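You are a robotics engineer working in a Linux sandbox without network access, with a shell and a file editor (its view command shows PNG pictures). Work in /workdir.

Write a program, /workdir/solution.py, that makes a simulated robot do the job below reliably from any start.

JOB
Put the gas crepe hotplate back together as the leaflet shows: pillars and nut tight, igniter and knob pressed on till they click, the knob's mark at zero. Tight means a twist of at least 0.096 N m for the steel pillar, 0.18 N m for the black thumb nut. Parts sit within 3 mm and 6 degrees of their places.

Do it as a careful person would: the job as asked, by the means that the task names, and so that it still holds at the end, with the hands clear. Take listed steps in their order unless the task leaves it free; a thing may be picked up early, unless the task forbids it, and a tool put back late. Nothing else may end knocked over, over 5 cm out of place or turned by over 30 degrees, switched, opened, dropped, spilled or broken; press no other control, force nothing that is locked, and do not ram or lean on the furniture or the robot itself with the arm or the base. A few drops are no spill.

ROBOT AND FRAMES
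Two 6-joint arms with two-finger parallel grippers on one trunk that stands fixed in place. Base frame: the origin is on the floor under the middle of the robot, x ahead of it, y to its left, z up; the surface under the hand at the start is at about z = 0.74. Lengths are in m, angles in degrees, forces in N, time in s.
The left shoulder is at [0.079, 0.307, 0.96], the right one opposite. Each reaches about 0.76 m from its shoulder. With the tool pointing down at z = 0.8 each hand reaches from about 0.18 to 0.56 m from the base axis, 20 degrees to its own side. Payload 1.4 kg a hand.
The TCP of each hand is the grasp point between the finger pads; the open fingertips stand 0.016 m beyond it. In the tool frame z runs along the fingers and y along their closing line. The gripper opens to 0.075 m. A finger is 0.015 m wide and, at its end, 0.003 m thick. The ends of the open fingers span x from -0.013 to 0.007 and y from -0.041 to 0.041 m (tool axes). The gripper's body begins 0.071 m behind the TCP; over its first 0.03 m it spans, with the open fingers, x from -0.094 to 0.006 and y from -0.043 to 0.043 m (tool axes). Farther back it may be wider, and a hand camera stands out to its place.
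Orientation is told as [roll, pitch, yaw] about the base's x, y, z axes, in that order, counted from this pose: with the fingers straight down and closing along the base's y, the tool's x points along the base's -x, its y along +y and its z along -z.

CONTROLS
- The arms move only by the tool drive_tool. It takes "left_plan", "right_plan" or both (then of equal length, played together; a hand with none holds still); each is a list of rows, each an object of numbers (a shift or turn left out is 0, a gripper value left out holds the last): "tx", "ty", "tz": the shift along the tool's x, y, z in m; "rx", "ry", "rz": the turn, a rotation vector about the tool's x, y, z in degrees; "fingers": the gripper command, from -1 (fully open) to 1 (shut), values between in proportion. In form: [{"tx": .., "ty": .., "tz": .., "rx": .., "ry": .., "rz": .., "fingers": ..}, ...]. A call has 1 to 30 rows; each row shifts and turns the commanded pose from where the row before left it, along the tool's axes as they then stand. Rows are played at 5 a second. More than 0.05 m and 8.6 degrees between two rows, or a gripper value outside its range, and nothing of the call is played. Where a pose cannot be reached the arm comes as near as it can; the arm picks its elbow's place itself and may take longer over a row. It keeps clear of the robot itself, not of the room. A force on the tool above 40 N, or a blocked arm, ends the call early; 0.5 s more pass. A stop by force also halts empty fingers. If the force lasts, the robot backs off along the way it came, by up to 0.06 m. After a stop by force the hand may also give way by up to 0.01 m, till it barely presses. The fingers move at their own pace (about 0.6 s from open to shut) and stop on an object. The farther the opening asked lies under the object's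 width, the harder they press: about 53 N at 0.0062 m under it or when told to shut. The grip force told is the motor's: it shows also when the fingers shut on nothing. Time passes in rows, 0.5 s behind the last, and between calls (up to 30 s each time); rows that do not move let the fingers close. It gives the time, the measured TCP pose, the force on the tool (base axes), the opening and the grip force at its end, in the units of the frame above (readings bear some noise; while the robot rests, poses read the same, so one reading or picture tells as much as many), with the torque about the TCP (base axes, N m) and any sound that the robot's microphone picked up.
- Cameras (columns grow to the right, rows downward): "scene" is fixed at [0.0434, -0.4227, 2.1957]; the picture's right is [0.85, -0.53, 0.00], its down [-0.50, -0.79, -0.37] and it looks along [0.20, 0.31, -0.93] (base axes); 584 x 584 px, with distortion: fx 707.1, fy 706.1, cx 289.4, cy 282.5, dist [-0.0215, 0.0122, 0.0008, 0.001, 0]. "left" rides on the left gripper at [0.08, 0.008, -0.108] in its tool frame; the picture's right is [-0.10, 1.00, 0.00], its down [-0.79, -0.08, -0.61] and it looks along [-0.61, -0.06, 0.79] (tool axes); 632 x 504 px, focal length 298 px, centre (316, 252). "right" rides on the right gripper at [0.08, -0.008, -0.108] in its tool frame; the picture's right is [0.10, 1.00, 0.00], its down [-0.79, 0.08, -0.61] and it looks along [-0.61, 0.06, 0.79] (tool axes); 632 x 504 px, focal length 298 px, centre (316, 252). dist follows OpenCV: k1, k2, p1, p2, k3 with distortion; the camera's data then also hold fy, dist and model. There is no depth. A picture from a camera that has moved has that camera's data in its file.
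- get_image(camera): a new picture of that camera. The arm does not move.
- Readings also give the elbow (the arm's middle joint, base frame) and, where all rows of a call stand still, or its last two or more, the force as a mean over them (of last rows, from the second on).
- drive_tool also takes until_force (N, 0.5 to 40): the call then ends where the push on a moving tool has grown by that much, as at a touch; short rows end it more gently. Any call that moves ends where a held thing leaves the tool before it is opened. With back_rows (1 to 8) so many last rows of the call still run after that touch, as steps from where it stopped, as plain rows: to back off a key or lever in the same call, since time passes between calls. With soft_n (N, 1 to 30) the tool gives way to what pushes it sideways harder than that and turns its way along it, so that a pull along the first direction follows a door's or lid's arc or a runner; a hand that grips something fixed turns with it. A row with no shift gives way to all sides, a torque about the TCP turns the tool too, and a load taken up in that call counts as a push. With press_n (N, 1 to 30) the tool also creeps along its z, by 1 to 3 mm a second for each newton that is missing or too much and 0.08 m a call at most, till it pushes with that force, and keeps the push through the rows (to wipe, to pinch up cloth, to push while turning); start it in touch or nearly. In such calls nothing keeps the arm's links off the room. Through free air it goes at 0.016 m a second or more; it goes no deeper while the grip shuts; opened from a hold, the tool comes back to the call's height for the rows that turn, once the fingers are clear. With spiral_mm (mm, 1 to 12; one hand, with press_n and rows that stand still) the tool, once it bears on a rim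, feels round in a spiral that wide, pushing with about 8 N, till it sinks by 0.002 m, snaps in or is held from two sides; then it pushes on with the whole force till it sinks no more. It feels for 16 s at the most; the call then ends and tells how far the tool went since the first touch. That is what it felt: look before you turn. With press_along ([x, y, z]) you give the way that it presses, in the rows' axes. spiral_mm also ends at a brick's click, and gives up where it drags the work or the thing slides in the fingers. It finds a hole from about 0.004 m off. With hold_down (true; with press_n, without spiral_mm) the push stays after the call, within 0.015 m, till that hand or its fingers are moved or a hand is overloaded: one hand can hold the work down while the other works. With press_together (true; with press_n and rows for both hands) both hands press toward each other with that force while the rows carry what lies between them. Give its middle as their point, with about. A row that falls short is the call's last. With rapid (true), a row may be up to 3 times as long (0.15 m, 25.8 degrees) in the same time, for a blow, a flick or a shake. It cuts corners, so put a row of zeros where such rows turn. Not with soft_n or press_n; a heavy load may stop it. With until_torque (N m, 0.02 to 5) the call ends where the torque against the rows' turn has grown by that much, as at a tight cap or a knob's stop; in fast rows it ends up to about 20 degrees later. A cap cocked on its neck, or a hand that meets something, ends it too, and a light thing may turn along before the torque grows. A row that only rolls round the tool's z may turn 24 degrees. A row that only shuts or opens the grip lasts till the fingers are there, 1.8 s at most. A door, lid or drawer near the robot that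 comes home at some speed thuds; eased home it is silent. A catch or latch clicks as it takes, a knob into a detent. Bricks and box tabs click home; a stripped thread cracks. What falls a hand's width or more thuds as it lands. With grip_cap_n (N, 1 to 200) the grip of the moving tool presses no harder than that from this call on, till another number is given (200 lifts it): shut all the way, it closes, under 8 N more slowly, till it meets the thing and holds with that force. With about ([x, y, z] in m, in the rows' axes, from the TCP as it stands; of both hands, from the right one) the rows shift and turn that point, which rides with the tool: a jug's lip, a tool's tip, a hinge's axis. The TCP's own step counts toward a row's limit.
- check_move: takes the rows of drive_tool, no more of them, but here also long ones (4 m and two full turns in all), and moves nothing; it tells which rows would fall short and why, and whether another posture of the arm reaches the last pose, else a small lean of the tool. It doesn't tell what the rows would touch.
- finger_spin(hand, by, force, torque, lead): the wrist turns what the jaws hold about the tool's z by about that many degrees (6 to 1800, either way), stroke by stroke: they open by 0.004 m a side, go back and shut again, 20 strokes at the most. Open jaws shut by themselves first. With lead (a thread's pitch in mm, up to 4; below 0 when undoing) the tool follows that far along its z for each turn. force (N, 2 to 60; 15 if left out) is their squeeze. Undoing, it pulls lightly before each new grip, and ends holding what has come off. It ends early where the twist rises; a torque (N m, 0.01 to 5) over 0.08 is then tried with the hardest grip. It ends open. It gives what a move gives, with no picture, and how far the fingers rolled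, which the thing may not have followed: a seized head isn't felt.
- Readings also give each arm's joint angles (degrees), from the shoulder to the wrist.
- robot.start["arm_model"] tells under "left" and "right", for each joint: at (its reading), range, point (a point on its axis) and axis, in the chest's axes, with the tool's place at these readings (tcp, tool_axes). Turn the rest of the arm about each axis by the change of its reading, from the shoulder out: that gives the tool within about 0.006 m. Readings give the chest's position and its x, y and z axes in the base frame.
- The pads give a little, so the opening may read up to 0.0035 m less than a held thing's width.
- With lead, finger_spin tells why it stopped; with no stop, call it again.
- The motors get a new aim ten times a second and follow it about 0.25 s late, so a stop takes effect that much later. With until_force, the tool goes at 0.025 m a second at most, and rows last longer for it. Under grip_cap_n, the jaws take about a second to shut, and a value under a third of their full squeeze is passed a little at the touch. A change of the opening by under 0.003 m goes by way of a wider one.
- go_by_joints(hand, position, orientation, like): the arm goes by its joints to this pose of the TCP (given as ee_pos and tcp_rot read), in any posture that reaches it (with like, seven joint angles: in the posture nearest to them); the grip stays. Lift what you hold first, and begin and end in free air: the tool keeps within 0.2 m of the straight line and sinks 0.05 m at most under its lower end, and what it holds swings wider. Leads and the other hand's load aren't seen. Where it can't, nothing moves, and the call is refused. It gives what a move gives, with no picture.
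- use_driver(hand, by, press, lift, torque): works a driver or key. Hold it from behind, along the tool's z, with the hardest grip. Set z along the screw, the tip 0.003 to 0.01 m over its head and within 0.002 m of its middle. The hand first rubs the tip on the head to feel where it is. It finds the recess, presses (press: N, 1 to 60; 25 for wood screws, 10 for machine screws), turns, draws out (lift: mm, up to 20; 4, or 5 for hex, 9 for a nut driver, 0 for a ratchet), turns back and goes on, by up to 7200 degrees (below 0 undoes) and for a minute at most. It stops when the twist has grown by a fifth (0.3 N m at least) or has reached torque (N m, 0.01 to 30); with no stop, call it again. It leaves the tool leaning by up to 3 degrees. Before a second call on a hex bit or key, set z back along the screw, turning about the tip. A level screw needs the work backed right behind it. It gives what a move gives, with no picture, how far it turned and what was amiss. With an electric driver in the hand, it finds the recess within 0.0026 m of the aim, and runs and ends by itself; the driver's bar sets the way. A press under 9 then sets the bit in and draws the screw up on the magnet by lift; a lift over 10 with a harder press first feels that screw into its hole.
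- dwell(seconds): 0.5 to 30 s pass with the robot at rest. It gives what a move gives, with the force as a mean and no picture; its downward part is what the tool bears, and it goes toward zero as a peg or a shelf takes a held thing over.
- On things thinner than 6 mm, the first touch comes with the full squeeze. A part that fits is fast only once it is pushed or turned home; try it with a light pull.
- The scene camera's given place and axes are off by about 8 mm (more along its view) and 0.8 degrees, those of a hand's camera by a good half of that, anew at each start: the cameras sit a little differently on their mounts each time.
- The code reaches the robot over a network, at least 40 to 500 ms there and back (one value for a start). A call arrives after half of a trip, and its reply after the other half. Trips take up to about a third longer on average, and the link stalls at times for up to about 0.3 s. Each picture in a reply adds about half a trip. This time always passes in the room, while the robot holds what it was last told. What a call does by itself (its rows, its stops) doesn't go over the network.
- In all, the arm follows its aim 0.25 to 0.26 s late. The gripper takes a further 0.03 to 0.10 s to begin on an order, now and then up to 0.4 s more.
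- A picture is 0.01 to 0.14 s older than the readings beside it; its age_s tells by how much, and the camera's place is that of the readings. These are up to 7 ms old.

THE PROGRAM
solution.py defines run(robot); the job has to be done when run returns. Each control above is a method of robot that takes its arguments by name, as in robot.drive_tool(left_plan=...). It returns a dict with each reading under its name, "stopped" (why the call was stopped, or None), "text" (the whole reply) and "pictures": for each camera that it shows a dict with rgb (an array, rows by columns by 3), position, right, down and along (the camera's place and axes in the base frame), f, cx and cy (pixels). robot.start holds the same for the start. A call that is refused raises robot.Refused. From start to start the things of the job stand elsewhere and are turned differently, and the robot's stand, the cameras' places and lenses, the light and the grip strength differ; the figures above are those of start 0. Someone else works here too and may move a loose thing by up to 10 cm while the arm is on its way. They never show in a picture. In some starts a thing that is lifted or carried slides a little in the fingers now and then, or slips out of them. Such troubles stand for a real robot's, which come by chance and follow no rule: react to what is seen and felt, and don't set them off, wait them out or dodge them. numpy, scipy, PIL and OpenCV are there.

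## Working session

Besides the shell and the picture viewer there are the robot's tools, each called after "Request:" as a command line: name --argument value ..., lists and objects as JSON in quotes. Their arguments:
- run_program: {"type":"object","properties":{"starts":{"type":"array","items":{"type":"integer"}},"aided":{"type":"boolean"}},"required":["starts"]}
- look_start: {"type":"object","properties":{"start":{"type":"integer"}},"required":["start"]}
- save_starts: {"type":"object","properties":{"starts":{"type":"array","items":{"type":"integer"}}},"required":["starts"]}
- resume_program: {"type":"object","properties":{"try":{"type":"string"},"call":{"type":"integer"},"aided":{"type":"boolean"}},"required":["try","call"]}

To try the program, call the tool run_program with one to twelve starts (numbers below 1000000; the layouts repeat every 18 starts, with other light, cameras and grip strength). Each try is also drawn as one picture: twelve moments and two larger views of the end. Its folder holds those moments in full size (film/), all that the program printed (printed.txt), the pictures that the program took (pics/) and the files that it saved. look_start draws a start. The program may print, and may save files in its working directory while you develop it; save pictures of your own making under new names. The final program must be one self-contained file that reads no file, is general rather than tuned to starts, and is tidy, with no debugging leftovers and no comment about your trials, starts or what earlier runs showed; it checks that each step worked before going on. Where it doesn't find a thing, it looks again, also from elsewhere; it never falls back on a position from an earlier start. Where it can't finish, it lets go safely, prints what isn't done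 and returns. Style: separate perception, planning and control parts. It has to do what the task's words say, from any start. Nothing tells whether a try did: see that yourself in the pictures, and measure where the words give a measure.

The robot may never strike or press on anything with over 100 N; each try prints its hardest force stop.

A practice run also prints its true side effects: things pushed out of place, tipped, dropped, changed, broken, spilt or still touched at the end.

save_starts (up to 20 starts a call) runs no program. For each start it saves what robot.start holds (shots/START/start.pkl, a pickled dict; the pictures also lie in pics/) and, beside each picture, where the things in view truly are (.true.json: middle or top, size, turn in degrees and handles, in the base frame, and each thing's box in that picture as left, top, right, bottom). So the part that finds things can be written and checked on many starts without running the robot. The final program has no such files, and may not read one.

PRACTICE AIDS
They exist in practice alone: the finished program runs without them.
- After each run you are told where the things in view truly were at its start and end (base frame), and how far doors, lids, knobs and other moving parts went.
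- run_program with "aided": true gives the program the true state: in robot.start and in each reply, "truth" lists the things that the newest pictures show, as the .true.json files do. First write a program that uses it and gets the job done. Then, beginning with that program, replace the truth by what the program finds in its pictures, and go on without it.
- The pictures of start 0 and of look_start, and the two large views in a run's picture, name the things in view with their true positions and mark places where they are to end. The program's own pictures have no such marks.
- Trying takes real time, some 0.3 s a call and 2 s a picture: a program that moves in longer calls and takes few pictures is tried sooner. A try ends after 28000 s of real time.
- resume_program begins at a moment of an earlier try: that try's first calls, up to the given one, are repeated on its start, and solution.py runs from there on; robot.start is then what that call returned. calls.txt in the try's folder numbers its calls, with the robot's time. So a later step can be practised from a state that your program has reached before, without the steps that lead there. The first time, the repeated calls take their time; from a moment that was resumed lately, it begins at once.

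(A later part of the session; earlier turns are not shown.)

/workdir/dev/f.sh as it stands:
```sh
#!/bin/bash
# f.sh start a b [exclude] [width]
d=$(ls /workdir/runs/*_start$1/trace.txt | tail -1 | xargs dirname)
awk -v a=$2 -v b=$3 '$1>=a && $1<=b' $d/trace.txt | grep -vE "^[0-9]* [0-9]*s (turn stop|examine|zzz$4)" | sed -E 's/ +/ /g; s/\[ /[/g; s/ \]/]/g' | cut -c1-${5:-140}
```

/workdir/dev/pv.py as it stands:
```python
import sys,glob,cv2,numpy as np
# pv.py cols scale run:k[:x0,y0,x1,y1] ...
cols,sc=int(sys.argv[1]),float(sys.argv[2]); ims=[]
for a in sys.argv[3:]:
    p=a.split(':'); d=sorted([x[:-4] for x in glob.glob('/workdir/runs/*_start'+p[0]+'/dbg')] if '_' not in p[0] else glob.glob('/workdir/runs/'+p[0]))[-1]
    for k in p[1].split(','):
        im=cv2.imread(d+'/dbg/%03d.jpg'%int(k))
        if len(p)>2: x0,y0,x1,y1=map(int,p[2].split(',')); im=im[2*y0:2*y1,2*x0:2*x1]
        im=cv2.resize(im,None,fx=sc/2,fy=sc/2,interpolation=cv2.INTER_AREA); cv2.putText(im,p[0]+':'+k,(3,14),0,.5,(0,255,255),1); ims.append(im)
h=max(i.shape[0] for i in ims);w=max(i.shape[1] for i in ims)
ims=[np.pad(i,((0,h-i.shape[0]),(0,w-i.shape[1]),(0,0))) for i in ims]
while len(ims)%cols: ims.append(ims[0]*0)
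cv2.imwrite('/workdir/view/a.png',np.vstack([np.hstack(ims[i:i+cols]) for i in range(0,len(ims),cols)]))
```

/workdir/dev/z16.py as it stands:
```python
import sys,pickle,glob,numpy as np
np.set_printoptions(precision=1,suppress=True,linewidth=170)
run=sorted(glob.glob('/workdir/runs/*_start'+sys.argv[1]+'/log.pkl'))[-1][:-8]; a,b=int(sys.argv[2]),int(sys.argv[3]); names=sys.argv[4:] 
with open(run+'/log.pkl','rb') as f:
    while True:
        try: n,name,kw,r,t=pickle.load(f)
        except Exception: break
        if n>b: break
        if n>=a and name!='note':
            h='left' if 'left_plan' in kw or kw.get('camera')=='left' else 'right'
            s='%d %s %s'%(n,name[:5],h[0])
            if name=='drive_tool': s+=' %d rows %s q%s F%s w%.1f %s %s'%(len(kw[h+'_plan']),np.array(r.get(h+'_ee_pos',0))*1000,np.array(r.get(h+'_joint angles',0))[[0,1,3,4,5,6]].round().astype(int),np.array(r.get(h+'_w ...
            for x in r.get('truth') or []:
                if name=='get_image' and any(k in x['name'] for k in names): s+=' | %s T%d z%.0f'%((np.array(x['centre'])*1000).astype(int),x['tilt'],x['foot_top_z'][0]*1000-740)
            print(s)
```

```bash
cd /workdir/dev; ./f.sh 210 630 680 '' 170; python3 z16.py 210 640 650 cap | cut -c1-330; cat ../runs/024_start210/printed.txt | tail -5
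```

```text
630 1584s bear [-0.5 0. 1.7 -0.1 -0.1 -0.2] 
634 1590s check True 0.84/54 [0.4 0.1 0.1 -0. -0. 0.] tru [0.5 0.6 -0.5] T0 Y150 z76 #132
634 1590s == brass flame cap left True cost 0.0 lean 0/0 [252.3 -73.4 740.5] 
636 1596s watch 0.89/54 [-0.7 0.1 -0.7 0. 0. 0.] tru [0.1 -1.5 -0.8] T0 Y-24 z0 #133
639 1602s watch 0.81/54 [0.2 0.1 0.2 0. 0.1 0.] tru [0.3 -1.4 -0.6] T0 Y-24 z0 #134
641 1609s down [-0.4 -0.4 -0.6 -0.1 0. 0.1] q [63.2 55.2 73.8 54.2 89.5 -8.7] 
642 1609s centre 0.81/56 [-0.3 0. 0.4 0. 0. -0.] #135
643 1611s grip 25.1 32.9 
644 1611s in hand 0.66|0.74/28 [-0.2 -0.2 0.2 -0.1 0.2 -0.] apart 1.6 rise 0.9 #136
645 1613s lifted [-1.7 2.2 -6.6 0.5 0.3 -0.1] [-3.0, 7.6, -0.6] 
646 1616s !! the left arm stopped: stopped in row 10 (left hand): the held thing left the tool; the commanded pose is now the measured one 
640 drive l 14 rows [248.5 -63.  768.2] q[63 55 74 54 90 -9] F[0 2 1] w38.2  
641 drive l 10 rows [247.9 -62.5 765.2] q[63 55 74 54 90 -9] F[0 0 0] w38.2  
642 get_i l | [514 207 824] T0 z76 | [513 148 824] T0 z76 | [242 -72 748] T0 z0 | [463 237 824] T0 z76 | [411 208 824] T0 z76 | [462 119 824] T0 z76
643 drive l 1 rows [248.2 -62.5 765.3] q[63 55 74 54 90 -9] F[ 0 -1  0] w25.1  
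644 get_i l | [514 207 824] T0 z76 | [513 148 824] T0 z76 | [242 -72 749] T0 z0 | [463 237 824] T0 z76 | [411 208 824] T0 z76 | [462 119 824] T0 z76
645 drive l 4 rows [246.8 -59.9 788.8] q[63 53 73 58 90 -9] F[-3  8 -1] w25.1  
646 drive l 28 rows [295.6 -21.6 905.6] q[54 45 60 79 90 -3] F[-1  2  0] w0.0 stopped in row 10 (left hand): the held thing left the tool; thud, thud
647 drive l 1 rows [295.5 -21.9 905.7] q[54 45 60 79 90 -3] F[-1  1  0] w0.0  thud
648 drive l 1 rows [295.5 -22.5 905.9] q[54 45 59 79 90 -3] F[-1  1  0] w37.8  
649 drive l 11 rows [312.2 -46.3 955.2] q[54 48 42 87 90 -3] F[ 0 -1  1] w37.8  
650 drive l 16 rows [240.1 444.1 982. ] q[-38   4 101  79  91   0] F[4 2 2] w37.8  
done 2876.6 ['brass flame cap']
```

```bash
cd /workdir/runs; for d in 02[1234]_start*; do [ -f $d/trace.txt ] && awk -v d=${d: -3} '/ == /{k=$4" "$5" "$6} /!! .*left the tool/{printf "%s %s %s |", d,$1,k; w=1; next} w==1&&(/search/||/!! /){w=0; sub(/^[0-9]+ [0-9]+s/,""); print} END{if(w) print ""}' $d/trace.txt; done | sed -E 's/ +/ /g; s/\[ /[/g' | cut -c1-170; cd ../dev;  ./f.sh 200 835 900 '' 150
```

```text
127 391 star burner right | search star burner 0.13 [381. -279.9 741.9] 0.0 0.7640716442161035 tru [2.5 0.1 -0.5] T0 Y-160 z0 
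129 346 white igniter left | search white igniter 0.22 [617.3 239.3 753.9] 94.8624347609108 0.2878104965983949 tru [107.2 209.3 -36.6] T90 Y-162 z37 
133 564 star burner right | search star burner 0.13 [419.1 -185.2 740.7] 0.0 0.6643662967221955 tru [-1.4 0.9 -0.5] T0 Y8 z0 
134 686 blue drip shield | !! GIVE UP 
135 692 baking plate left | !! a baking plate is not to be found 
139 462 star burner right | !! a star burner is not to be found 
169 318 copper sleeve right | search copper sleeve 3 [450.5 -362.2 740.7] 0.0 tru [-2. -1.8 0. ] T0 Y-35 z0 
182 135 steel pillar left | search steel pillar 3 [473. 282.7 749.6] 0.0 tru [5.1 3. 0. ] T0 Y170 z12 
182 417 steel pillar left | search steel pillar 11 [829.4 274.8 740.2] 78.51653082586591 tru [97. 283.5 -65.8] T0 Y158 z40 
182 839 brass flame cap | search brass flame cap 3 [430.4 -44. 738.8] 0.0 tru [2.8 2.8 -0.1] T0 Y150 z0 
186 443 brass flame cap | search brass flame cap 6 [656.9 57.8 741.4] 0.0 tru [0.7 -0.3 -0.1] T180 Y93 z0 
188 194 steel pillar left | search steel pillar 3 [412. 332.3 764. ] 102.57691811086697 tru [-1.7 1.3 -0.3] T102 Y-124 z-3 
195 544 black thumb nut |
197 110 steel pillar right | search steel pillar 3 [329. 10.4 750.7] 91.49034373872799 tru [2.4 2.5 -1.8] T90 Y93 z-2 
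197 535 star burner right | search star burner 3 [432.8 -526.7 742.7] 0.0 tru [-1.9 -3.9 -0.5] T0 Y-79 z0 
200 209 steel pillar left | !! not seen 
202 463 black thumb nut | !! the baking plate sits askew 
203 482 brass flame cap | search brass flame cap 3 [195.5 280.6 740.6] 0.0 tru [0.6 1.7 -0.1] T0 Y88 z0 
205 623 baking plate left | search baking plate 3 [486. 342.6 740.8] 0.0 tru [1.8 1.9 0. ] T0 Y-84 z0 
210 646 brass flame cap | !! a brass flame cap is not to be found 
835 1806s dab [-0.9 -0.5] [-0.2 -0.2] [-1.2 0.6 11.8] 
836 1808s pressed [-1.3 -0.4 11.5 -0. -0.4 0.1] 
837 1810s dab [0.1 -0.4] [0.2 -0.2] [-7.4 -1.3 1.1] 
838 1812s pressed [-3. -0.7 11.1 -0.1 -0.1 0.1] 
839 1815s dab [1.7 -0.1] [0.2 -0.2] [-0.8 -0.2 11.7] 
840 1817s pressed [-2.6 -0.1 10.3 0. -0.2 0.1] 
841 1820s dab [3. -0.2] [0.2 -0.2] [-1.7 -0.3 11.6] 
842 1821s pressed [-3.1 0.8 10.4 -0. -0.2 0.2] 
843 1824s dab [4.7 -0.7] [0.2 -0.2] [1.9 0.5 8.1] 
845 1828s lower -6.9 [-2.7 -0.1 -1. 0.2 -0.4 -0.1] 
846 1829s bear [-5.3 0.2 -3.8 -0.1 0.1 0.1] 
847 1831s lower -12.8 [-3.2 -0.5 -2.7 0.1 -0.2 -0.] 
848 1832s bear [-2.2 1.5 1.5 0.2 -0.8 0.1] 
848 1832s pressed [2.5 0.8 1.5 0.2 -0.8 0.1] 
852 1838s check True 0.26/45 [0. -0.6 -1.8 0.1 -0. -0.] tru [-35.6 -14.5 29.6] T180 Y72 z44 #117
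854 1840s check True 0.09/38 [-0.2 0.1 -1.6 0. -0. 0.] tru [-35.8 -13.9 29.8] T180 Y72 z44 #118
856 1843s check True 0.04/52 [-0. -0.1 -1.3 0. -0. -0.] tru [-35.6 -14. 30.1] T180 Y72 z44 #119
856 1843s !! not seen 
856 1843s !! a brass flame cap is not where it was 
883 1885s fallen [678. -24.2 789.6] T92 c0.29 s0.52 m0.28 
883 1885s fallen [676.3 -23. 789.8] T78 c0.28 s0.53 m0.28 
883 1885s fallen [677. -23.8 790.3] T21 c0.22 s0.50 m0.24 
883 1885s fallen [676.4 -24.6 791.7] T8 c0.22 s0.61 m0.29 
883 1885s fallen [674.9 -24.7 791.7] T104 c0.22 s0.58 m0.27 
883 1885s fallen [669. -26.6 796.] T76 c0.21 s0.45 m0.21 
883 1885s fallen [549.5 -275.5 775.4] T90 c0.17 s0.00 m0.00 
883 1885s fallen [660.4 -31.9 803.3] T89 c0.17 s0.35 m0.15 
883 1885s fallen [639.1 -42.8 822.3] T89 c0.17 s0.30 m0.12 
883 1885s fallen [675.3 -24.7 791.9] T9 c0.17 s0.52 m0.21 
883 1885s fallen [557.2 -283.3 771.2] T6 c0.17 s0.20 m0.08 
883 1885s fallen [549.5 -277.5 775.4] T90 c0.17 s0.00 m0.00 
883 1885s fallen [613.8 -53.9 846.1] T114 c0.15 s0.20 m0.08 
891 1899s confirm [673.4 -25.9 794.5] 6.86254484948472 0.72242285894311 tru [1.5 -1.1 1.8] T180 Y72 z44 #120
891 1899s search brass flame cap 11 [673.9 -25.1 786.6] 6.86254484948472 tru [1.5 -1.1 1.8] T180 Y72 z44 
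899 1909s ends [5.5, 19.79] [10.5, 19.79] [674.1 -27.1 794.6] [-0.1 -0.1 1.] 
899 1909s == brass flame cap right True cost 5.1 lean 37/37 [555.5 -288. 740.5] 
```

```bash
cd /workdir/dev; ./f.sh 200 810 836 '' 150;  python3 z16.py 200 826 850 | cut -c1-140; ./f.sh 200 899 1600 '|fallen|dab|pressed|watch|in hand|lower|bear|burner|down|centre|grip|lifted|over|sight' 150
```

```text
813 1760s check True 0.75/54 [0.3 0.1 1.4 -0. -0. 0.] tru [1.8 0.8 0.8] T0 Y-147 z76 #108
813 1760s == brass flame cap right True cost 5.1 lean 37/37 [495.5 -253. 740.5] 
816 1768s watch 0.76/54 [0. 0.5 0. -0. -0. 0.] tru [-2.3 2.2 -0.2] T0 Y137 z0 #109
819 1773s watch 0.75/52 [0.1 0.5 0.1 0. -0.1 0.] tru [-2.3 2.8 -0.1] T0 Y137 z0 #110
820 1777s down [0.6 -0.2 0.9 0.1 -0.1 -0.] q [7.7 33.8 122. -14.1 92.9 8.5] 
821 1777s centre 0.58/52 [-0.4 -0.8 0.9 -0.1 0.1 -0.] #111
822 1778s grip 25.2 30.7 
823 1778s in hand 0.65|0.65/35 [-0.4 0.2 -0.2 -0.1 -2.1 -0.] apart 0.6 rise -0.2 #112
824 1780s lifted [-4.7 -0.9 -5.6 -0.1 0.9 -0.] [0.6, 0.2, -2.5] 
826 1786s in hand 0.78|0.78/20 [-0.2 0.1 -0. -0.1 -0. -0.] apart 0.0 rise -0.0 #113
826 1786s sight True drift [-2.6 -0.1 -0.8 0. -0. 0.1] part [-20.1 -7.8 28.6 -0.4 0.8 0.1] tru [-1.7 0.3 0.] T3 Y158 z102 
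826 1786s burner 0.67/129 [-0.1 -0.1 0.3 -0. -0.1 -0.1] yaw 30.0 tru [1.3 1. 0.3] T0 Y33 z64 #114
829 1792s in hand 0.75|0.75/9 [-0.2 0. 0.3 -0.2 0.3 0.] apart 0.0 rise 0.3 #115
829 1792s sight True drift [-2.2 -0.2 -0.3 0.1 -0.1 0.] part [-13.7 -6.3 14.6 -0.2 0.5 -0.] tru [-1.5 0.8 -0.] T2 Y158 z89 
829 1792s burner 0.56/123 [0.1 -0.1 0.2 0. -0.2 0.] yaw 30.0 tru [1.5 1. 0.2] T0 Y33 z64 #116
832 1800s over [-2.1 -2.7 12.6 -0. -0.1 -0.2] q [24.5 76. 16.5 50.9 89.5 5.3] 
833 1802s lower 3.6 [2.8 -0.7 10.7 0.4 -1. -0.2] 
834 1803s bear [1.3 0.5 9.6 0.1 -0.9 0.2] 
835 1806s dab [-0.9 -0.5] [-0.2 -0.2] [-1.2 0.6 11.8] 
836 1808s pressed [-1.3 -0.4 11.5 -0. -0.4 0.1] 
826 get_i r
827 drive r 10 rows [623.1 -33.8 865.2] q[25 66 34 43 90  5] F[8 5 0] w25.2  
828 drive r 10 rows [619.8 -35.4 855.4] q[25 66 35 43 90  5] F[-12  -6  -1] w25.2  
829 get_i r
830 drive r 12 rows [631.1 -33.  854.1] q[24 77 15 52 90  5] F[ 2  1 -1] w25.2  
831 drive r 10 rows [632.3 -31.1 853.4] q[25 78 13 52 89  5] F[ 0 -1  0] w25.2  
832 drive r 10 rows [631.8 -32.4 854. ] q[25 75 19 50 90  5] F[0 0 0] w25.2  
833 drive r 6 rows [636.5 -30.5 852.2] q[25 76 17 49 90  5] F[ 3  1 -1] w25.2  
834 drive r 5 rows [635.3 -29.1 851.1] q[25 78 14 51 90  5] F[1 1 1] w25.2  
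835 drive r 11 rows [632.7 -29.2 853.3] q[25 75 19 49 89  5] F[-4 -2 -1] w25.2  
836 drive r 5 rows [632.7 -30.  853. ] q[25 75 19 49 90  5] F[2 1 1] w25.2  
837 drive r 11 rows [627.2 -30.7 842.5] q[25 78 15 52 89  5] F[ 2  1 -3] w25.2  
838 drive r 5 rows [631.3 -30.2 852.6] q[25 77 14 52 90  5] F[0 0 3] w25.2  
839 drive r 11 rows [633.1 -29.9 853.2] q[25 77 16 51 90  5] F[2 1 0] w25.2  
840 drive r 5 rows [631.3 -29.8 851.7] q[25 74 20 49 90  5] F[-6 -2  2] w25.2  
841 drive r 11 rows [632.6 -29.9 853.2] q[25 77 15 51 89  5] F[1 0 1] w25.2  
842 drive r 5 rows [630.8 -28.9 851.8] q[25 75 19 49 89  5] F[-5 -3  2] w25.2  
843 drive r 11 rows [635.6 -29.4 849.6] q[25 76 18 49 89  5] F[-1  0  0] w25.2  
844 drive r 5 rows [634.8 -28.2 843.6] q[25 77 17 49 89  5] F[-2 -1  1] w25.2  
845 drive r 6 rows [636.2 -30.4 840.5] q[24 79 14 50 89  5] F[0 0 3] w25.2  
846 drive r 5 rows [633.9 -29.9 837.8] q[25 79 13 51 89  5] F[ 0 -1  4] w25.2  
847 drive r 6 rows [635.5 -30.9 838.8] q[24 79 15 50 89  5] F[0 1 0] w25.2  
848 drive r 5 rows [636.1 -29.  842.9] q[25 77 18 48 90  5] F[-3 -2  3] w25.2  
849 drive r 6 rows [640.2 -26.  853.5] q[25 79 12 50 89  5] F[-3 -2  3] w25.2  
850 drive r 1 rows [638.1 -26.5 850.6] q[25 78 14 50 90  5] F[ 1  1 -1] w38.0  
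899 1909s ends [5.5, 19.79] [10.5, 19.79] [674.1 -27.1 794.6] [-0.1 -0.1 1.] 
899 1909s == brass flame cap right True cost 5.1 lean 37/37 [555.5 -288. 740.5] 
901 1914s !! a brass flame cap is not where it was 
910 1930s search brass flame cap 3 [594.9 -349.8 740.7] 0.0 tru [-3. -0.1 -0.1] T0 Y-26 z0 
918 1946s ends [39.66, -23.81] [44.66, -23.81] [595.3 -350.7 748.7] [0. 0. 1.] 
918 1946s == brass flame cap right True cost 5.1 lean 37/37 [595.3 -350.7 740.8] 
931 1972s retake [0.1 -1. -1.2] [-0.1 0.4 -0.6 0.5 -0.1 -0.] 
944 1996s pressed [-8.1 -4.8 13.5 -0.3 0.9 0.1] 
952 2011s pressed [2.3 2. 2.7 0.5 -1. 0.1] 
956 2016s check True 0.69/26 [-0. 0.2 1.6 0. -0. -0.] tru [-0.6 1.1 1.] T0 Y-58 z76 #138
956 2016s == brass flame cap right True cost 4.2 lean 37/37 [427.8 -299.3 740.5] 
978 2054s check True 0.70/54 [-0.2 0.3 0.8 0. -0. -0.] tru [1.2 2.2 0.2] T0 Y-155 z76 #147
1010 2108s confirm [676.6 -23. 790.5] 103.02175665943035 0.670598136054145 tru [4.8 1.8 -2.1] T180 Y72 z44 #148
1010 2108s search brass flame cap 11 [680.9 -29.3 792.3] 103.02175665943035 tru [4.8 1.8 -2.1] T180 Y72 z44 
1018 2117s ends [-1.45, 2.77] [-1.45, 2.77] [676. -25.4 791.9] [-0.5 0.8 -0.2] 
1050 2170s confirm [676.3 -23.3 791.2] 102.45144714055466 0.7830052375793457 tru [4.4 1.5 -1.5] T180 Y72 z44 #153
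1050 2170s search brass flame cap 11 [680.5 -29.7 792.9] 102.45144714055466 tru [4.4 1.5 -1.5] T180 Y72 z44 
1058 2179s ends [-1.77, 1.5] [-1.77, 1.5] [675. -25.5 792.7] [-0.5 0.8 -0.2] 
1058 2179s !! no brass flame cap is within reach 
1067 2191s body 3 3 [634.5 21.4 740.7] 1.8381659361941733 
1099 2246s confirm [675.8 -23.1 791.] 103.40626518804838 0.6926954553482381 tru [3.7 0.5 -1.7] T180 Y72 z44 #158
1099 2246s search brass flame cap 11 [680.1 -29.5 792.8] 103.40626518804838 tru [3.7 0.5 -1.7] T180 Y72 z44 
1107 2255s ends [-1.24, 2.1] [-1.24, 2.1] [674.2 -27.3 793.8] [-0.5 0.8 -0.4] 
1119 2272s retake [0.1 0.1 0.1] [0. 0.3 -0.6 0.5 -0. -0.] 
1141 2310s confirm [673.7 -26. 793.1] 90.0832316568923 0.5592535956431244 tru [1.7 -2.3 0.4] T180 Y72 z44 #163
1141 2310s search brass flame cap 11 [681. -23.1 793.1] 90.0832316568923 tru [1.7 -2.3 0.4] T180 Y72 z44 
1149 2319s ends [3.85, 1.47] [3.85, 1.47] [674.5 -25.2 793.1] [-0.9 -0.4 -0.1] 
1149 2319s !! no brass flame cap is within reach 
1158 2331s body 3 3 [635.8 19. 740.7] 1.6387792021000678 
1190 2385s confirm [675.6 -24.3 791.9] 83.94170260989917 0.47449429181157327 tru [2.3 1.8 -0.8] T180 Y72 z44 #168
1190 2385s search brass flame cap 11 [683.1 -26.8 791.1] 83.94170260989917 tru [2.3 1.8 -0.8] T180 Y72 z44 
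1198 2395s ends [5.15, -1.71] [5.15, -1.71] [675.6 -24.9 792.7] [-0.9 0.4 0.3] 
1230 2448s confirm [676.3 -22.3 790.4] 104.28861466554565 0.7027045631408692 tru [3. 3.8 -2.4] T180 Y72 z44 #173
1230 2448s search brass flame cap 11 [680.2 -29. 792.3] 104.28861466554565 tru [3. 3.8 -2.4] T180 Y72 z44 
1238 2457s ends [-3.76, 1.59] [-3.76, 1.59] [673.1 -28. 794.6] [-0.5 0.8 -0.1] 
1238 2457s !! no brass flame cap is within reach 
1247 2469s body 3 3 [634.7 21. 740.7] 1.7996765167221158 
1279 2522s confirm [675.7 -24.2 791.9] 107.35714282159019 0.6136831891807643 tru [3.4 -0.1 -0.9] T180 Y72 z44 #178
1279 2522s search brass flame cap 11 [679.1 -31. 794.2] 107.35714282159019 tru [3.4 -0.1 -0.9] T180 Y72 z44 
1287 2531s ends [-3.35, 1.81] [-3.35, 1.81] [675.3 -25. 792.5] [-0.4 0.9 -0.2] 
1319 2585s confirm [676.4 -22.7 790.3] 103.33126081134067 0.7300655318469536 tru [4.2 1.4 -2.4] T180 Y72 z44 #183
1319 2585s search brass flame cap 11 [680.5 -29.2 792.2] 103.33126081134067 tru [4.2 1.4 -2.4] T180 Y72 z44 
1327 2594s ends [-1.55, 2.3] [-1.55, 2.3] [675.4 -26.7 793.] [-0.4 0.8 -0.3] 
1327 2594s !! no brass flame cap is within reach 
1336 2606s body 3 3 [635. 20.6 740.7] 1.8101283639473766 
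1368 2659s confirm [676. -23.4 791.3] 103.28427023417944 0.6487857662901586 tru [3.5 1. -1.4] T180 Y72 z44 #188
1368 2659s search brass flame cap 11 [680.1 -29.9 793.1] 103.28427023417944 tru [3.5 1. -1.4] T180 Y72 z44 
1376 2668s ends [-3.01, 1.78] [-3.01, 1.78] [675.8 -25.3 792.5] [-0.5 0.8 -0.3] 
1400 2706s retake [0.7 -0.1 0.1] [-0.1 0.3 -0.7 0.4 -0.1 -0.] 
1410 2722s confirm [676. -24. 791.8] 108.21718555209644 0.5778206027283961 tru [3.5 0.4 -0.9] T180 Y72 z44 #193
1410 2722s search brass flame cap 11 [680.4 -30. 794.3] 108.21718555209644 tru [3.5 0.4 -0.9] T180 Y72 z44 
1418 2731s ends [-1.84, 0.87] [-1.84, 0.87] [675.4 -27.1 792.8] [-0.5 0.8 -0.4] 
1418 2731s !! no brass flame cap is within reach 
1427 2743s body 3 3 [635.1 21. 740.6] 1.814901761265446 
1459 2796s confirm [676.6 -23.5 791.2] 105.06883098594456 0.7559209324064708 tru [4. 0.5 -1.5] T180 Y72 z44 #198
1459 2796s search brass flame cap 11 [680.6 -30. 793.2] 105.06883098594456 tru [4. 0.5 -1.5] T180 Y72 z44 
1467 2804s ends [-1.44, 2.32] [-1.44, 2.32] [673.9 -28. 794.2] [-0.5 0.8 -0.1] 
1499 2857s confirm [677.3 -22.7 790.5] 103.96056160023487 0.5642900678846571 tru [4.7 1.3 -2.2] T180 Y72 z44 #203
1499 2857s search brass flame cap 11 [681.3 -29.3 792.4] 103.96056160023487 tru [4.7 1.3 -2.2] T180 Y72 z44 
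1507 2866s ends [-2.97, 2.52] [-2.97, 2.52] [676. -24.9 792.2] [-0.5 0.8 -0.2] 
1507 2866s !! no brass flame cap is within reach 
1507 2866s !! GIVE UP 
1510 2871s == baking plate left True cost 5.1 lean 46/46 [661.1 267.7 740.5] 
1529 2911s lookout True 0.63/108 [-11.4 4.8 -3.6 1.1 -0.7 -3.2] off [-8.7 0.7 29.3 1.8 -0.8] tru [3.5 0.1 0.3] T2 Y-96 z125 #213
1532 2918s lookout True 0.53/144 [-0.6 1.4 -1.3 -0.1 -0.1 -0.6] off [-2. 2.3 9.4 0.2 0.] tru [3.4 0.3 -0.6] T0 Y-93 z110 #214
1534 2920s lookout True 0.59/149 [-0.4 0.8 0.7 -0.1 -0.2 -0.3] off [-0.3 1.3 8. -0.1 -0.2] tru [2.1 0.4 -1.] T0 Y-92 z108 #215
1536 2924s lookout True 0.63/150 [-1. -1.2 -0.4 0. -0. -0.3] off [-1. -1.7 4.5 -0. -0.1] tru [2.4 0.4 -0.5] T0 Y-92 z105 #216
1539 2930s lookout True 0.61/153 [1.3 -3.3 4.7 -1.4 -0.3 0.1] off [-0.7 0.5 -0.5 0. 0.1] tru [1.9 0.5 -0.5] T0 Y-91 z101 #217
1539 2930s laid [-0.7 0.5 -0.5 0. 0.1 -0.1] 
1545 2942s check True 0.65/158 [-0.4 0.2 -1. -0.2 -0. -3.2] tru [2.1 0.3 -1.] T0 Y-91 z101 #218
1545 2942s == gas knob left True cost 2.3 lean 30/30 [457. 158.9 740.5] 
1570 2987s check True 0.53/43 [-0.1 -0.2 -0.4 0. -0. 1.] #225
```

```bash
cd /workdir/dev; grep -E "examine|ends|survey" ../runs/024_start206/trace.txt | head -12 | cut -c1-200; ./f.sh 206 100 300 '|fallen|dab|pressed|watch|lower|bear|burner|down|centre|grip|lifted|over|stroke' 150; grep -n "def orient_thing" -A52 ../src/f_find.py
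```

```text
77 167s ends [23.49, 12.27] [35.49, 12.27] [409.7 485.4 751.1] [0.2 1.  0. ] 
77 167s examine tru [-4.1 -1.4  1.4] T90 Y167 z-4 89.08194115709726 #1
77 167s examine tru [-4.1 -1.4  1.4] T90 Y167 z-4 89.08194115709726 #2
77 167s examine tru [-4.1 -1.4  1.4] T90 Y167 z-4 89.08194115709726 #3
77 167s examine tru [-4.1 -1.4  1.4] T90 Y167 z-4 89.08194115709726 #4
86 188s ends [-18.39, -1.74] [-6.39, -1.74] [460.  330.1 752.7] [ 1.  -0.1  0. ] 
86 188s examine tru [-3.1  0.4 -2.5] T78 Y-69 z-4 93.14581728115782 #5
86 188s examine tru [-3.1  0.4 -2.5] T78 Y-69 z-4 93.14581728115782 #6
86 188s examine tru [-3.1  0.4 -2.5] T78 Y-69 z-4 93.14581728115782 #7
86 188s examine tru [-3.1  0.4 -2.5] T78 Y-69 z-4 93.14581728115782 #8
86 188s survey 18 table 740.7 [588.4  22.7 740.7] 0.3 lea 0.53 pla 0.86 shi 0.63 bur 0.75 boa 0.50 sle 0.60 nut 0.75 kno 0.63 ign 0.61 pil 0.61 pil 0.51 pil 0.44 cap 0.74 cap 0.69 cap 0.69 cap 0.66 ca
268 600s ends [-8.04, -2.07] [-8.04, -2.07] [790.3 329.3 785.1] [ 0.2  1.  -0.1] 
100 218s in hand 0.91|0.91/36 [-0. 0.1 -0. 0. 0.2 0.] apart 0.0 rise -0.0 #14
100 218s sight True drift [-1.2 0.1 -1.2 -0. -0.1 0.] part [-0.7 -0.7 18.8 0.2 0.2 0.1] tru [1.9 -0.3 -0.2] T1 Y-135 z59 
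111 243s sight True [-0.3 0.2 -1.2 0.1 -0.1 0.] 
114 250s sight True [-1.5 0.1 -1.3 -0. -0.1 0.] 
177 431s retake [0.6 0.3 2.1] [-0. -0.1 -0.2 0.1 0. -0.] 
179 433s check True 0.67/53 [0. 0.9 -3.7 -0.1 -0. -0.] tru [0.5 1.5 -3.7] T0 Y-127 z40 #15
179 433s == steel pillar left True cost 4.8 lean 53/40 [493.7 328.2 755.2] 
188 453s in hand 0.13|0.57/4 [0.1 -0. -0.4 0. 0.4 -0.] apart 5.1 rise 2.9 #19
192 464s in hand 0.33|0.58/24 [2.6 -0.2 -4.4 -0.4 -4.7 -0.1] SLID apart 6.8 rise -4.4 #20
192 464s sight True drift [1.7 1. -0.7 0.1 -0.2 -0.2] part [-1.3 6.2 22.3 6.2 0.1 -0.1] tru [0.2 0.3 -8.9] T172 Y-69 z70 
194 468s in hand 0.59|0.71/35 [-0.1 -0.1 -0.7 -0.1 -0.1 -0.] apart 9.4 rise 2.3 #21
194 468s sight True drift [1.2 0.1 -0.7 0.1 -0.1 -0.3] part [0.7 -1.1 17.9 0. -0.1 -0.1] tru [0.2 -1.4 -10.1] T178 Y-69 z68 
203 488s sight True [-0.3 -1.4 -0.3 -0.1 0. -0.] 
205 492s retake [-0.6 1. -1.3] [-0.1 -0.1 0.5 -0.1 0. 0.] 
207 494s sight True [-0.9 -1.1 -0.3 -0.2 0.1 -0.1] 
211 505s !! a steel pillar is not where it was 
220 522s body 3 3 [588.4 22.9 740.8] 0.7154778402733655 
221 522s check True 0.06/46 [0. 0. 0.4 -0. 0. 0.] tru [-17. -5.6 8.6] T129 Y15 z37 #22
223 526s check True 0.02/50 [-0. -0. -0. 0. -0. -0.] tru [-17.1 -5.6 8.2] T129 Y15 z37 #23
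225 530s check True 0.28/71 [0.6 0.1 2.3 0. -0.1 0.] tru [-16.6 -5.5 10.5] T129 Y15 z37 #24
225 530s !! not seen 
225 530s !! a steel pillar is not where it was 
230 539s retake [1.2 0.7 1.] [-0.2 0. -0.2 0. -0. 0.1] 
260 588s confirm [783.4 326.6 789.] 98.32167857028918 0.4114362177466541 tru [227.5 214.8 -18.8] T129 Y15 z37 #25
260 588s search steel pillar 11 [777.3 293.6 793.9] 98.32167857028918 tru [227.5 214.8 -18.8] T129 Y15 z37 
268 600s ends [-8.04, -2.07] [-8.04, -2.07] [790.3 329.3 785.1] [0.2 1. -0.1] 
268 600s == steel pillar left False cost 7.1 lean 24/65 [402.8 452.1 750.6] [440. 540. 740.8] 
278 622s in hand 0.81|0.81/40 [-0.2 1.2 0.2 0.1 0.1 -1.] apart 0.0 rise 0.2 #34
281 631s in hand 0.83|0.83/40 [-0.2 0. -0. 0.1 0.2 -0.] apart 0.0 rise -0.0 #35
284 638s in hand 0.82|0.82/42 [0. -0.1 -0. -0.1 -0. -0.] apart 0.0 rise -0.0 #36
290 651s == steel pillar left True cost 0.1 lean 0/0 [440. 540. 740.8] 
298 666s in hand 0.56|0.81/38 [-0. 0.6 -3.3 0.1 -0.1 -0.] SLID apart 5.4 rise -3.3 #40
102:def orient_thing(thing, views, others):
103-    """A part that may have fallen, fitted anew and with its foot at the right end. One that fell beside the peg board has its foot there."""
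104-    def evidence(guess):
105-        total, within = 0.0, 1.5 if thing.kind is CAP else 0.6
106-        for view in views:
107-            pose = fit_thing(guess, [view], (1.5, 1.5, 1.5, 1, 1, 1), (3, 2), others)[0].pose
108-            eye, to_camera = pose.inv().apply(view.camera.p), view.camera.inv() @ pose
109-            edges = Edges(view, unhidden(ends_outline(thing.kind, eye), pose, eye, others), to_camera, 2)
110-            total += (edges.support(to_camera, within) - 0.5 * len(edges.weight)) * (0.2 / length(eye)) ** 2
111-        return total
112-
113-    def likelihood(guess):
114-        if not guess.pose.lies:
115-            return evidence(guess) + 5 * (guess.pose.tilt < 45)
116-        return evidence(guess) + 12 * any(other.kind is BOARD and other.distance(guess.pose.p) < 0.008 for other in others)
117-
118-    spread = LYING if thing.pose.tilt > 2 else (3, 3, 0.3, 0.2, 0.2, 4)
119-    thing = fit_thing(thing, views, spread, (9, 5, 3, 2), others)[0]
120-    guesses = [fit_thing(end, views, spread, (5, 3, 2), others)[0] for end in (thing, thing.reversed())]
121-    dbg("ends", [evidence(guess) for guess in guesses], [likelihood(guess) for guess in guesses], guesses[0].middle * 1000, guesses[0].pose.R[:, 2])  #DBG
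122-    return max(guesses, key=likelihood)
123-
124-
125-def fit_fallen(thing, views, known, table):
126-    """Fits a thing that may lie anyhow; one that nearly stands on the table is taken to. Returns it and the share of its outline on edges."""
127-    kind, others = thing.kind, [other for other in known if other.distance(thing.middle) < thing.kind.radius + 0.05]
128-    thing = fit_thing(thing, views, FALLEN, (6, 4) if isinstance(kind, Turned) else (14, 9, 5), others)[0]
129-    thing, share, _ = fit_thing(turn_thing(thing, views) if kind in (PLATE, KNOB) else thing, views, FALLEN, (5, 3, 2), others)
130-    if thing.pose.tilt < 0.05 / kind.radius + 2 and abs(thing.pose.p[2] - table) < 0.005:
131-        thing.pose = Pose([*thing.pose.p[:2], table], rot_z(thing.pose.yaw))
132-    return thing, share
133-
134-
135-def laid(kind, spot, turn):
136-    """The pose of a round part that lies on its side over a spot."""
137-    return Pose(spot, rot_z(turn)) @ Pose([-kind.height / 2, 0.0, kind.radius], rot_y(90))
138-
139-
140-def stances(kind, table, fallen=False):
141-    """The ways in which a thing may rest over the origin: poses, and the level at which it shows best."""
142-    turns = {BURNER: range(0, 60, 6), BOARD: range(0, 180, 4), LEAFLET: range(-30, 31, 2)}.get(kind, [0])
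143-    found = [([Pose(UP * table, rot_z(turn)) for turn in turns], table + kind.level)]
144-    if kind in (PILLAR, IGNITER) and not fallen:
145-        found.append(([Pose(UP * (table + BOARD_TOP))], table + BOARD_TOP + kind.level))
146-    if kind in (PILLAR, IGNITER) or (fallen and isinstance(kind, Turned)):
147-        found.append(([laid(kind, UP * (table + 0.002), turn) for turn in range(0, 180, 12)], table + kind.radius + 0.005))
148-    return found
149-
150-
151-def template(kind, pose, z):
152-    """Weights for the cells that a thing over the origin covers at height z, and for a ring of cells round these."""
153-    half = int((kind.radius + (kind.height / 2 if pose.tilt > 45 else 0) + 0.014) / CELL)
154-    steps = np.arange(-half, half + 1) * CELL
```

```bash
cd /workdir/dev; sed -n 1,135p ../src/e_parts.py
```

```text
# ======================================================================================
# Perception: the parts' shapes and their places on the body
# ======================================================================================

def corner_distance(*gaps):
    """Signed distance to a solid, from the signed gaps along its perpendicular directions."""
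    return np.sqrt(sum(np.maximum(gap, 0) ** 2 for gap in gaps)) + np.minimum(np.maximum.reduce(gaps), 0)


class Drum:
    """An upright cylinder, or a tube if it has a bore."""

    def __init__(self, radius, low, high, centre=(0.0, 0.0), bore=None):
        self.radius, self.low, self.high, self.centre, self.bore = radius, low, high, np.array(centre[:2]), bore
        self.extent = length(self.centre) + radius
        self.corners = np.array([bearing(a) * radius + [*self.centre, z] for a in range(0, 360, 15) for z in (low, high)])

    def distance(self, points):
        r = np.hypot(points[..., 0] - self.centre[0], points[..., 1] - self.centre[1])
        across = r - self.radius if self.bore is None else np.maximum(r - self.radius, self.bore - r)
        return corner_distance(across, np.maximum(self.low - points[..., 2], points[..., 2] - self.high))


class Block:
    """A box between two corners, turned about the frame's origin."""

    def __init__(self, first, second, R=np.eye(3)):
        self.middle, self.half, self.R = np.add(first, second) / 2, np.abs(np.subtract(first, second)) / 2, R
        self.corners = np.array(list(itertools.product(*zip(first, second)))) @ R.T
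        self.high, self.extent = self.corners[:, 2].max(), np.linalg.norm(self.corners[:, :2], axis=1).max()

    def distance(self, points):
        return corner_distance(*np.moveaxis(np.abs(points @ self.R - self.middle) - self.half, -1, 0))


def lathe_outline(profile, eye, style, spacing, face=None):
    """Silhouette of a convex turned shape; with a face style, also the near edge of its end face."""
    toward, away = heading(eye), length(eye[:2])
    corners = [(0.0, profile[0][1]), *profile, (0.0, profile[-1][1])]
    halves, parts = [], []

    def arc(radius, z, first, last, edge):
        count = round(math.radians(abs(last - first)) * radius / spacing)
        return circle(radius, z, edge, count, toward + first, toward + last)

    for (r0, z0), (r1, z1) in zip(corners, corners[1:]):
        cosine = (r0 * (z1 - z0) - (r0 - r1) * (eye[2] - z0)) / max((z1 - z0) * away, 1e-12)
        halves.append(math.degrees(math.acos(min(1.0, max(-1.0, cosine)))))
        if abs(cosine) < 1:
            count = round(min(math.hypot(r1 - r0, z1 - z0) / spacing, 12))
            parts += [segment(n * r0 + UP * z0, n * r1 + UP * z1, n * (z1 - z0) + UP * (r0 - r1), style, count)
                      for n in (bearing(toward - halves[-1]), bearing(toward + halves[-1]))]
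    for (radius, z), below, above in zip(profile, halves, halves[1:]):
        parts += [arc(radius, z, below, above, style), arc(radius, z, -above, -below, style)]
    if face is not None and halves[-1] == 180:
        parts.append(arc(*profile[-1], -min(halves[-2], 80), min(halves[-2], 80), face))
    return joined(parts)


def hidden_by(solids, points, eye, margin=0.0):
    """Which points lie behind these solids, or within a margin beside them, seen from the eye."""
    ways = np.r_[0.0015, 0.003, np.arange(0.005, 0.13, 0.004)][:, None]
    along, gaps = points + unit(eye - points) * ways[..., None], np.minimum(0.15 * ways, margin) - 0.0004
    return np.any([(solid.distance(along) < gaps).any(0) for solid in solids], 0)


def millimetres(*pairs):
    return [(r / 1000, z / 1000) for r, z in pairs]


class Kind:
    """A kind of thing. Its frame stands in the middle of its foot, z along its axis.

    Repeat is the turn after which it looks the same, or 0 if it is round."""

    def __init__(self, name, solids, repeat=0, **facts):
        self.name, self.solids, self.repeat = name, solids, repeat
        self.radius, self.height = max(s.extent for s in solids), max(s.high for s in solids)
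        self.__dict__.update(facts)


class Turned(Kind):
    """A small round part, given by its profile."""

    def __init__(self, name, profile, paint, style, face=None, extra=(), **facts):
        self.profile, self.style, self.face = millimetres(*profile), style, face
        self.body_height = self.profile[-1][1]
        self.end_for_end = Pose(UP * self.body_height, rot_x(180))
        super().__init__(name, [Drum(max(r for r, _ in self.profile), 0.0, self.body_height), *extra],
                         paint=paint, level=self.body_height - 0.003, **facts)

    def outline(self, eye):
        return lathe_outline(self.profile, eye, self.style, self.radius / 5, self.face)


def shield_outline(eye):
    toward = heading(eye)
    parts = [circle(0.080, 0.0175, BLUE_EDGE, 40, toward + 75, toward + 285), circle(0.0068, 0.003, BLUE_HOLE, 12),
             circle(0.0795, 0.0175, ANY_EDGE, 20, toward - 60, toward + 60), circle(0.077, 0.0036, ANY_EDGE, 16, toward + 130, toward + 230)]
    if length(eye[:2]) > 0.08 + 0.25 * eye[2]:
        parts.append(circle(0.076, 0.0005, BLUE_EDGE, 16, toward - 45, toward + 45))
    return joined(parts)


NOZZLE_CIRCLE, HUB_RADIUS, HUB_TOP, BOSS_TOP, SPIGOT_TOP = 0.059, 0.018, 0.018, 0.012, 0.021
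NOZZLES = [bearing(a) * NOZZLE_CIRCLE for a in range(0, 360, 60)]


def burner_outline(eye):
    parts = [circle(HUB_RADIUS, HUB_TOP, ANY_EDGE, 24), polygon([n[:2] * 0.115 for n in NOZZLES], HUB_TOP, DARK_EDGE, 2)]
    for nozzle in NOZZLES:
        spoke = Pose(nozzle, rot_z(heading(nozzle)))
        seen_from = spoke.inv().apply(eye)
        parts.append(lathe_outline([(0.012, 0.0), (0.012, BOSS_TOP)], seen_from, HUE_EDGE, 0.005, ANY_EDGE).moved(spoke))
        parts.append(circle(0.0053, SPIGOT_TOP, ANY_EDGE, 6).moved(spoke))
        for y in (-0.0058, 0.0058):
            z = 0.001 if seen_from[1] / y > 1 else 0.0095
            parts.append(segment((-0.038, y, z), (-0.014, y, z), (0, y, 0), HUE_EDGE, 4).moved(spoke))
    outline = joined(parts)
    return outline.where(~hidden_by(BURNER.solids, outline.points, eye))


PLATE_RADIUS, PLATE_UNDERSIDE, PLATE_TOP, HANDLE_LEG = 0.1197, 0.0063, 0.0105, 0.0217
HANDLES = [Pose(R=rot_z(turn)) @ Pose([0.0, 0.1218, 0.0408], rot_x(-10.5)) for turn in (0, 180)]


def handles_outline(eye):
    rods = [((-0.015, 0, 0), (0.015, 0, 0))] + [((x, 0, -0.006), (x, 0, -0.028)) for x in (-HANDLE_LEG, HANDLE_LEG)]
    return joined([rod(eye, *handle.apply(ends), 0.0027, ANY_EDGE, 6) for handle in HANDLES for ends in rods])


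def plate_outline(eye):
    return lathe_outline([(PLATE_RADIUS, PLATE_UNDERSIDE), (PLATE_RADIUS, PLATE_TOP)], eye, DARK_EDGE, 0.007) + handles_outline(eye)
```

```bash
cd /workdir/dev; python3 pv.py 2 1.6 206:5,6,7,8:190,160,450,330; sed -n 135,175p ../src/e_parts.py; sed -n 55,101p ../src/f_find.py; grep -h " ends " ../runs/02[234]*/trace.txt | head -0; cat z32.py
```

```text
BOARD_TOP = 0.012


def board_outline(eye):
    return polygon([(-0.028, -0.1), (0.028, -0.1), (0.028, 0.1), (-0.028, 0.1)], BOARD_TOP, ANY_EDGE, 14)


def leaflet_outline(eye):
    sides = [segment((0.003, y, 0.005), (0.04, y, 0.073), (0, y, 0), GREY_EDGE, 10) for y in (-0.209, 0.209)]
    return joined([segment((-0.002, -0.2, 0.0), (-0.002, 0.2, 0.0), (-1, 0, 0), GREY_EDGE, 40), *sides])


def mark_outline(eye):
    return polygon([(0.0021, -0.002), (0.0159, -0.002), (0.0159, 0.002), (0.0021, 0.002)], 0.0223, BRIGHT_EDGE, 7).where(
        np.r_[0:7, 14:21, 24])


def knob_outline(eye):
    return Turned.outline(KNOB, eye) + mark_outline(eye)


def ends_outline(kind, eye):
    """What tells the two ends of a round part apart: its tapers, the hole in its foot and what it has on top."""
    outline = lathe_outline(kind.profile, eye, ANY_EDGE, 0.004 if kind is CAP else 0.001)
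    outline = outline.where(np.abs(outline.points[:, 2] - kind.body_height / 2) > kind.body_height / 2 - 0.0045)
    if -eye[2] > 0.3 * length(eye) and kind is not NUT:
        outline += circle(0.0062, 0.0, DARK_EDGE, 30) if kind is CAP else circle(0.0033, 0.0, ANY_EDGE, 20)
    if eye[2] > 0.3 * length(eye) and kind is KNOB:
        outline += mark_outline(eye)
    return outline + flanks(eye, 0.0009, 0.053, 0.059, ANY_EDGE, 8) if kind is IGNITER else outline


def igniter_outline(eye):
    return Turned.outline(IGNITER, eye) + flanks(eye, 0.0009, 0.054, 0.059, ANY_EDGE, 2)


PILLAR = Turned("steel pillar", [(8.2, 0), (8.8, 1), (8.85, 64), (7, 68)], "white", ANY_EDGE, GREY_EDGE)
IGNITER = Turned("white igniter", [(8, 0), (8, 48), (4.5, 52)], "white", ANY_EDGE, extra=[Drum(0.001, 0.052, 0.059)],
                 outline=igniter_outline)
SLEEVE = Turned("copper sleeve", [(12, 0), (12.4, 1), (12.4, 19), (11.5, 20)], "copper", RED_EDGE)
        there = other.pose.inv() @ pose
        outline = outline.where(~hidden_by(other.kind.solids, there.apply(outline.points), there.apply(eye), 0.0025))
    return outline


def fit_thing(thing, views, spread, reaches=(5, 3, 2), others=()):
    """Lays a thing's outline on the edges in the views. The spread is that of its shift (mm) and turn (degrees)
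    about its middle.

    Returns the thing in its new pose, the share of its outline that lies on edges, and how many samples were in sight."""
    pivot = Pose(thing.middle)
    from_pivot = pivot.inv() @ thing.pose

    def moved(x):
        return pivot @ Pose().nudged(x) @ from_pivot

    def outline(eye):
        return unhidden(thing.kind.outline(eye), thing.pose, eye, others)

    sights = [(view, outline, lambda x, camera=view.camera.inv(): camera @ moved(x)) for view in views]
    x, _, agree, count = fit_edges(sights, np.zeros(6), 0, spread, reaches)
    return Thing(thing.kind, moved(x)), agree / max(count, 1), count


def best_views(views, thing, count):
    """The views that show the thing from nearest and highest."""
    points = thing.pose.apply(thing.kind.outline(np.array([0.1, 0.0, 0.3])).points)

    def worth(view):
        offset = view.camera.p - thing.pose.p
        return view.shows(view.project(points)).mean() * offset[2] / length(offset) ** 2

    ranked = sorted(((worth(view), k) for k, view in enumerate(views)), reverse=True)[:count]
    return [views[k] for value, k in ranked if value > max(0.3 * ranked[0][0], 0.5)]


def turn_thing(thing, views):
    """The plate or the knob, turned so that its handles or its mark lie on theirs in the views."""
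    outline, step, full = (handles_outline, 2, 14) if thing.kind is PLATE else (mark_outline, 6, 100)

    def score(pose):
        return sum(placement_scores(view, outline(pose.inv().apply(view.camera.p)), [view.camera.inv() @ pose], 2, full=full)[0]
                   for view in views)

    return Thing(thing.kind, max((thing.pose @ Pose(R=rot_z(turn)) for turn in range(0, thing.kind.repeat, step)), key=score))


import sys,os,glob,pickle,numpy as np
def go(run):
    d=glob.glob('/workdir/runs/'+run)[0]; G={'__name__':'x'}
    exec(compile(open(d+'/solution.py').read(),'sol','exec'),G); N={'__name__':'y'}; exec(compile(open('/workdir/solution.py').read(),'sol','exec'),N)
    class Stop(BaseException): pass
    class Fake:
        start={}; Refused=type('Refused',(Exception,),{})
        def __getattr__(s,n):
            def f(**k): raise Stop()
            return f
    w='/tmp/rp'+run; os.makedirs(w,exist_ok=True); os.chdir(w)
    robot=G['DBG'].robot=G['Rec'](Fake(),d+'/log.pkl',130); G['DBG'].f=open('trace.txt','w'); robot.upto=len(robot.old)-1
    job=G['Job'](robot); keep={}
    old=G['Chart'].find
    def find(s,w): r=old(s,w); keep['v']=s.views; keep['t']=r; raise Stop()
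    G['Chart'].find=find
    try: job.bench.survey()
    except (Stop,Exception) as e: 
        if 'v' not in keep: print(run,'ended',repr(e),robot.n); return
    b=job.bench; b.things=keep['t']; o=[]
    def dbg(*a,**k): o.append('%.0f/%.0f'%tuple(a[1]))
    N['dbg']=dbg; K={k.name:k for k in N['INVENTORY']}
    T=[N['Thing'](K[t.kind.name],N['Pose'](t.pose.p,t.pose.R)) for t in b.things]
    for v in keep['v']: v.camera=N['Pose'](v.camera.p,v.camera.R)
    for t in T:
        if t.kind in N['TWO_ENDED']:
            o.append(t.kind.name.split()[-1]); N['orient_thing'](t,N['best_views'](keep['v'],t,4),[u for u in T if u is not t and np.linalg.norm(u.middle-t.middle)<.1])
    print(run,' '.join(o),flush=True)
for r in sys.argv[1:]: go(r)
```

View /workdir/view/a.png

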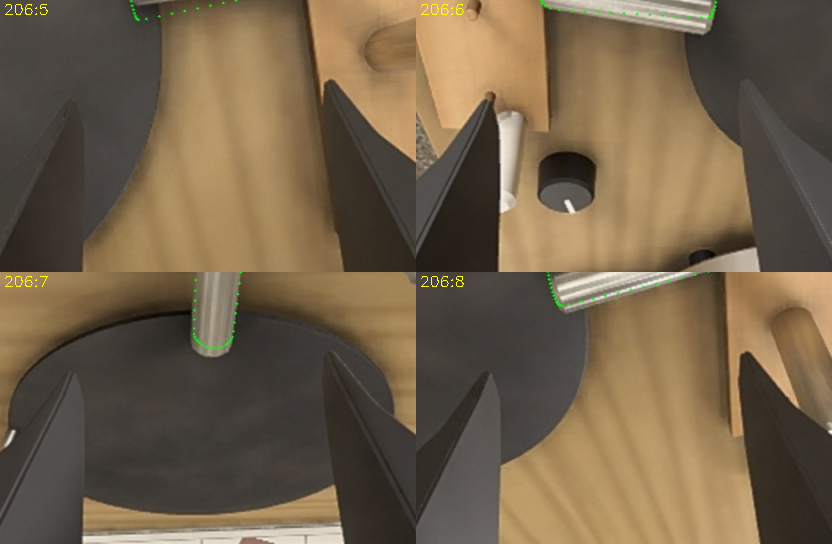

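```bash
cd /workdir/dev; python3 pv.py 2 2.2 206:5,6,7,8:215,85,415,205; grep -n "^LYING\|^FALLEN\|LYING,\|FALLEN" ../src/*.py | head; grep -n "def reversed" -B12 -A6 ../src/e_parts.py
```

```text
../src/f_find.py:6:STANDING, LYING, FALLEN = (6, 6, 1, 0.2, 0.2, 4), (8, 8, 3, 8, 8, 10), (10, 10, 10, 12, 12, 12)
../src/f_find.py:128:    thing = fit_thing(thing, views, FALLEN, (6, 4) if isinstance(kind, Turned) else (14, 9, 5), others)[0]
../src/f_find.py:129:    thing, share, _ = fit_thing(turn_thing(thing, views) if kind in (PLATE, KNOB) else thing, views, FALLEN, (5, 3, 2), others)
213-
214-    def distance(self, points):
215-        local = self.pose.inv().apply(points)
216-        return np.min([solid.distance(local) for solid in self.kind.solids], 0)
217-
218-    def blot_out(self, view):
219-        """Marks the thing's place in a view as hidden."""
220-        for solid in self.kind.solids:
221-            corners = (view.camera.inv() @ self.pose).apply(solid.corners)
222-            if corners[:, 2].min() > 0.01:
223-                view.cover(corners, 3)
224-
225:    def reversed(self):
226-        """The same thing end for end."""
227-        return Thing(self.kind, self.pose @ self.kind.end_for_end)
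228-
229-
230-# Where the parts sit, in the body's frame.
231-SEATS = {PILLAR: [Pose(bearing(a) * STUD_CIRCLE + UP * PAN_FLOOR) for a in STUD_HEADINGS],
```

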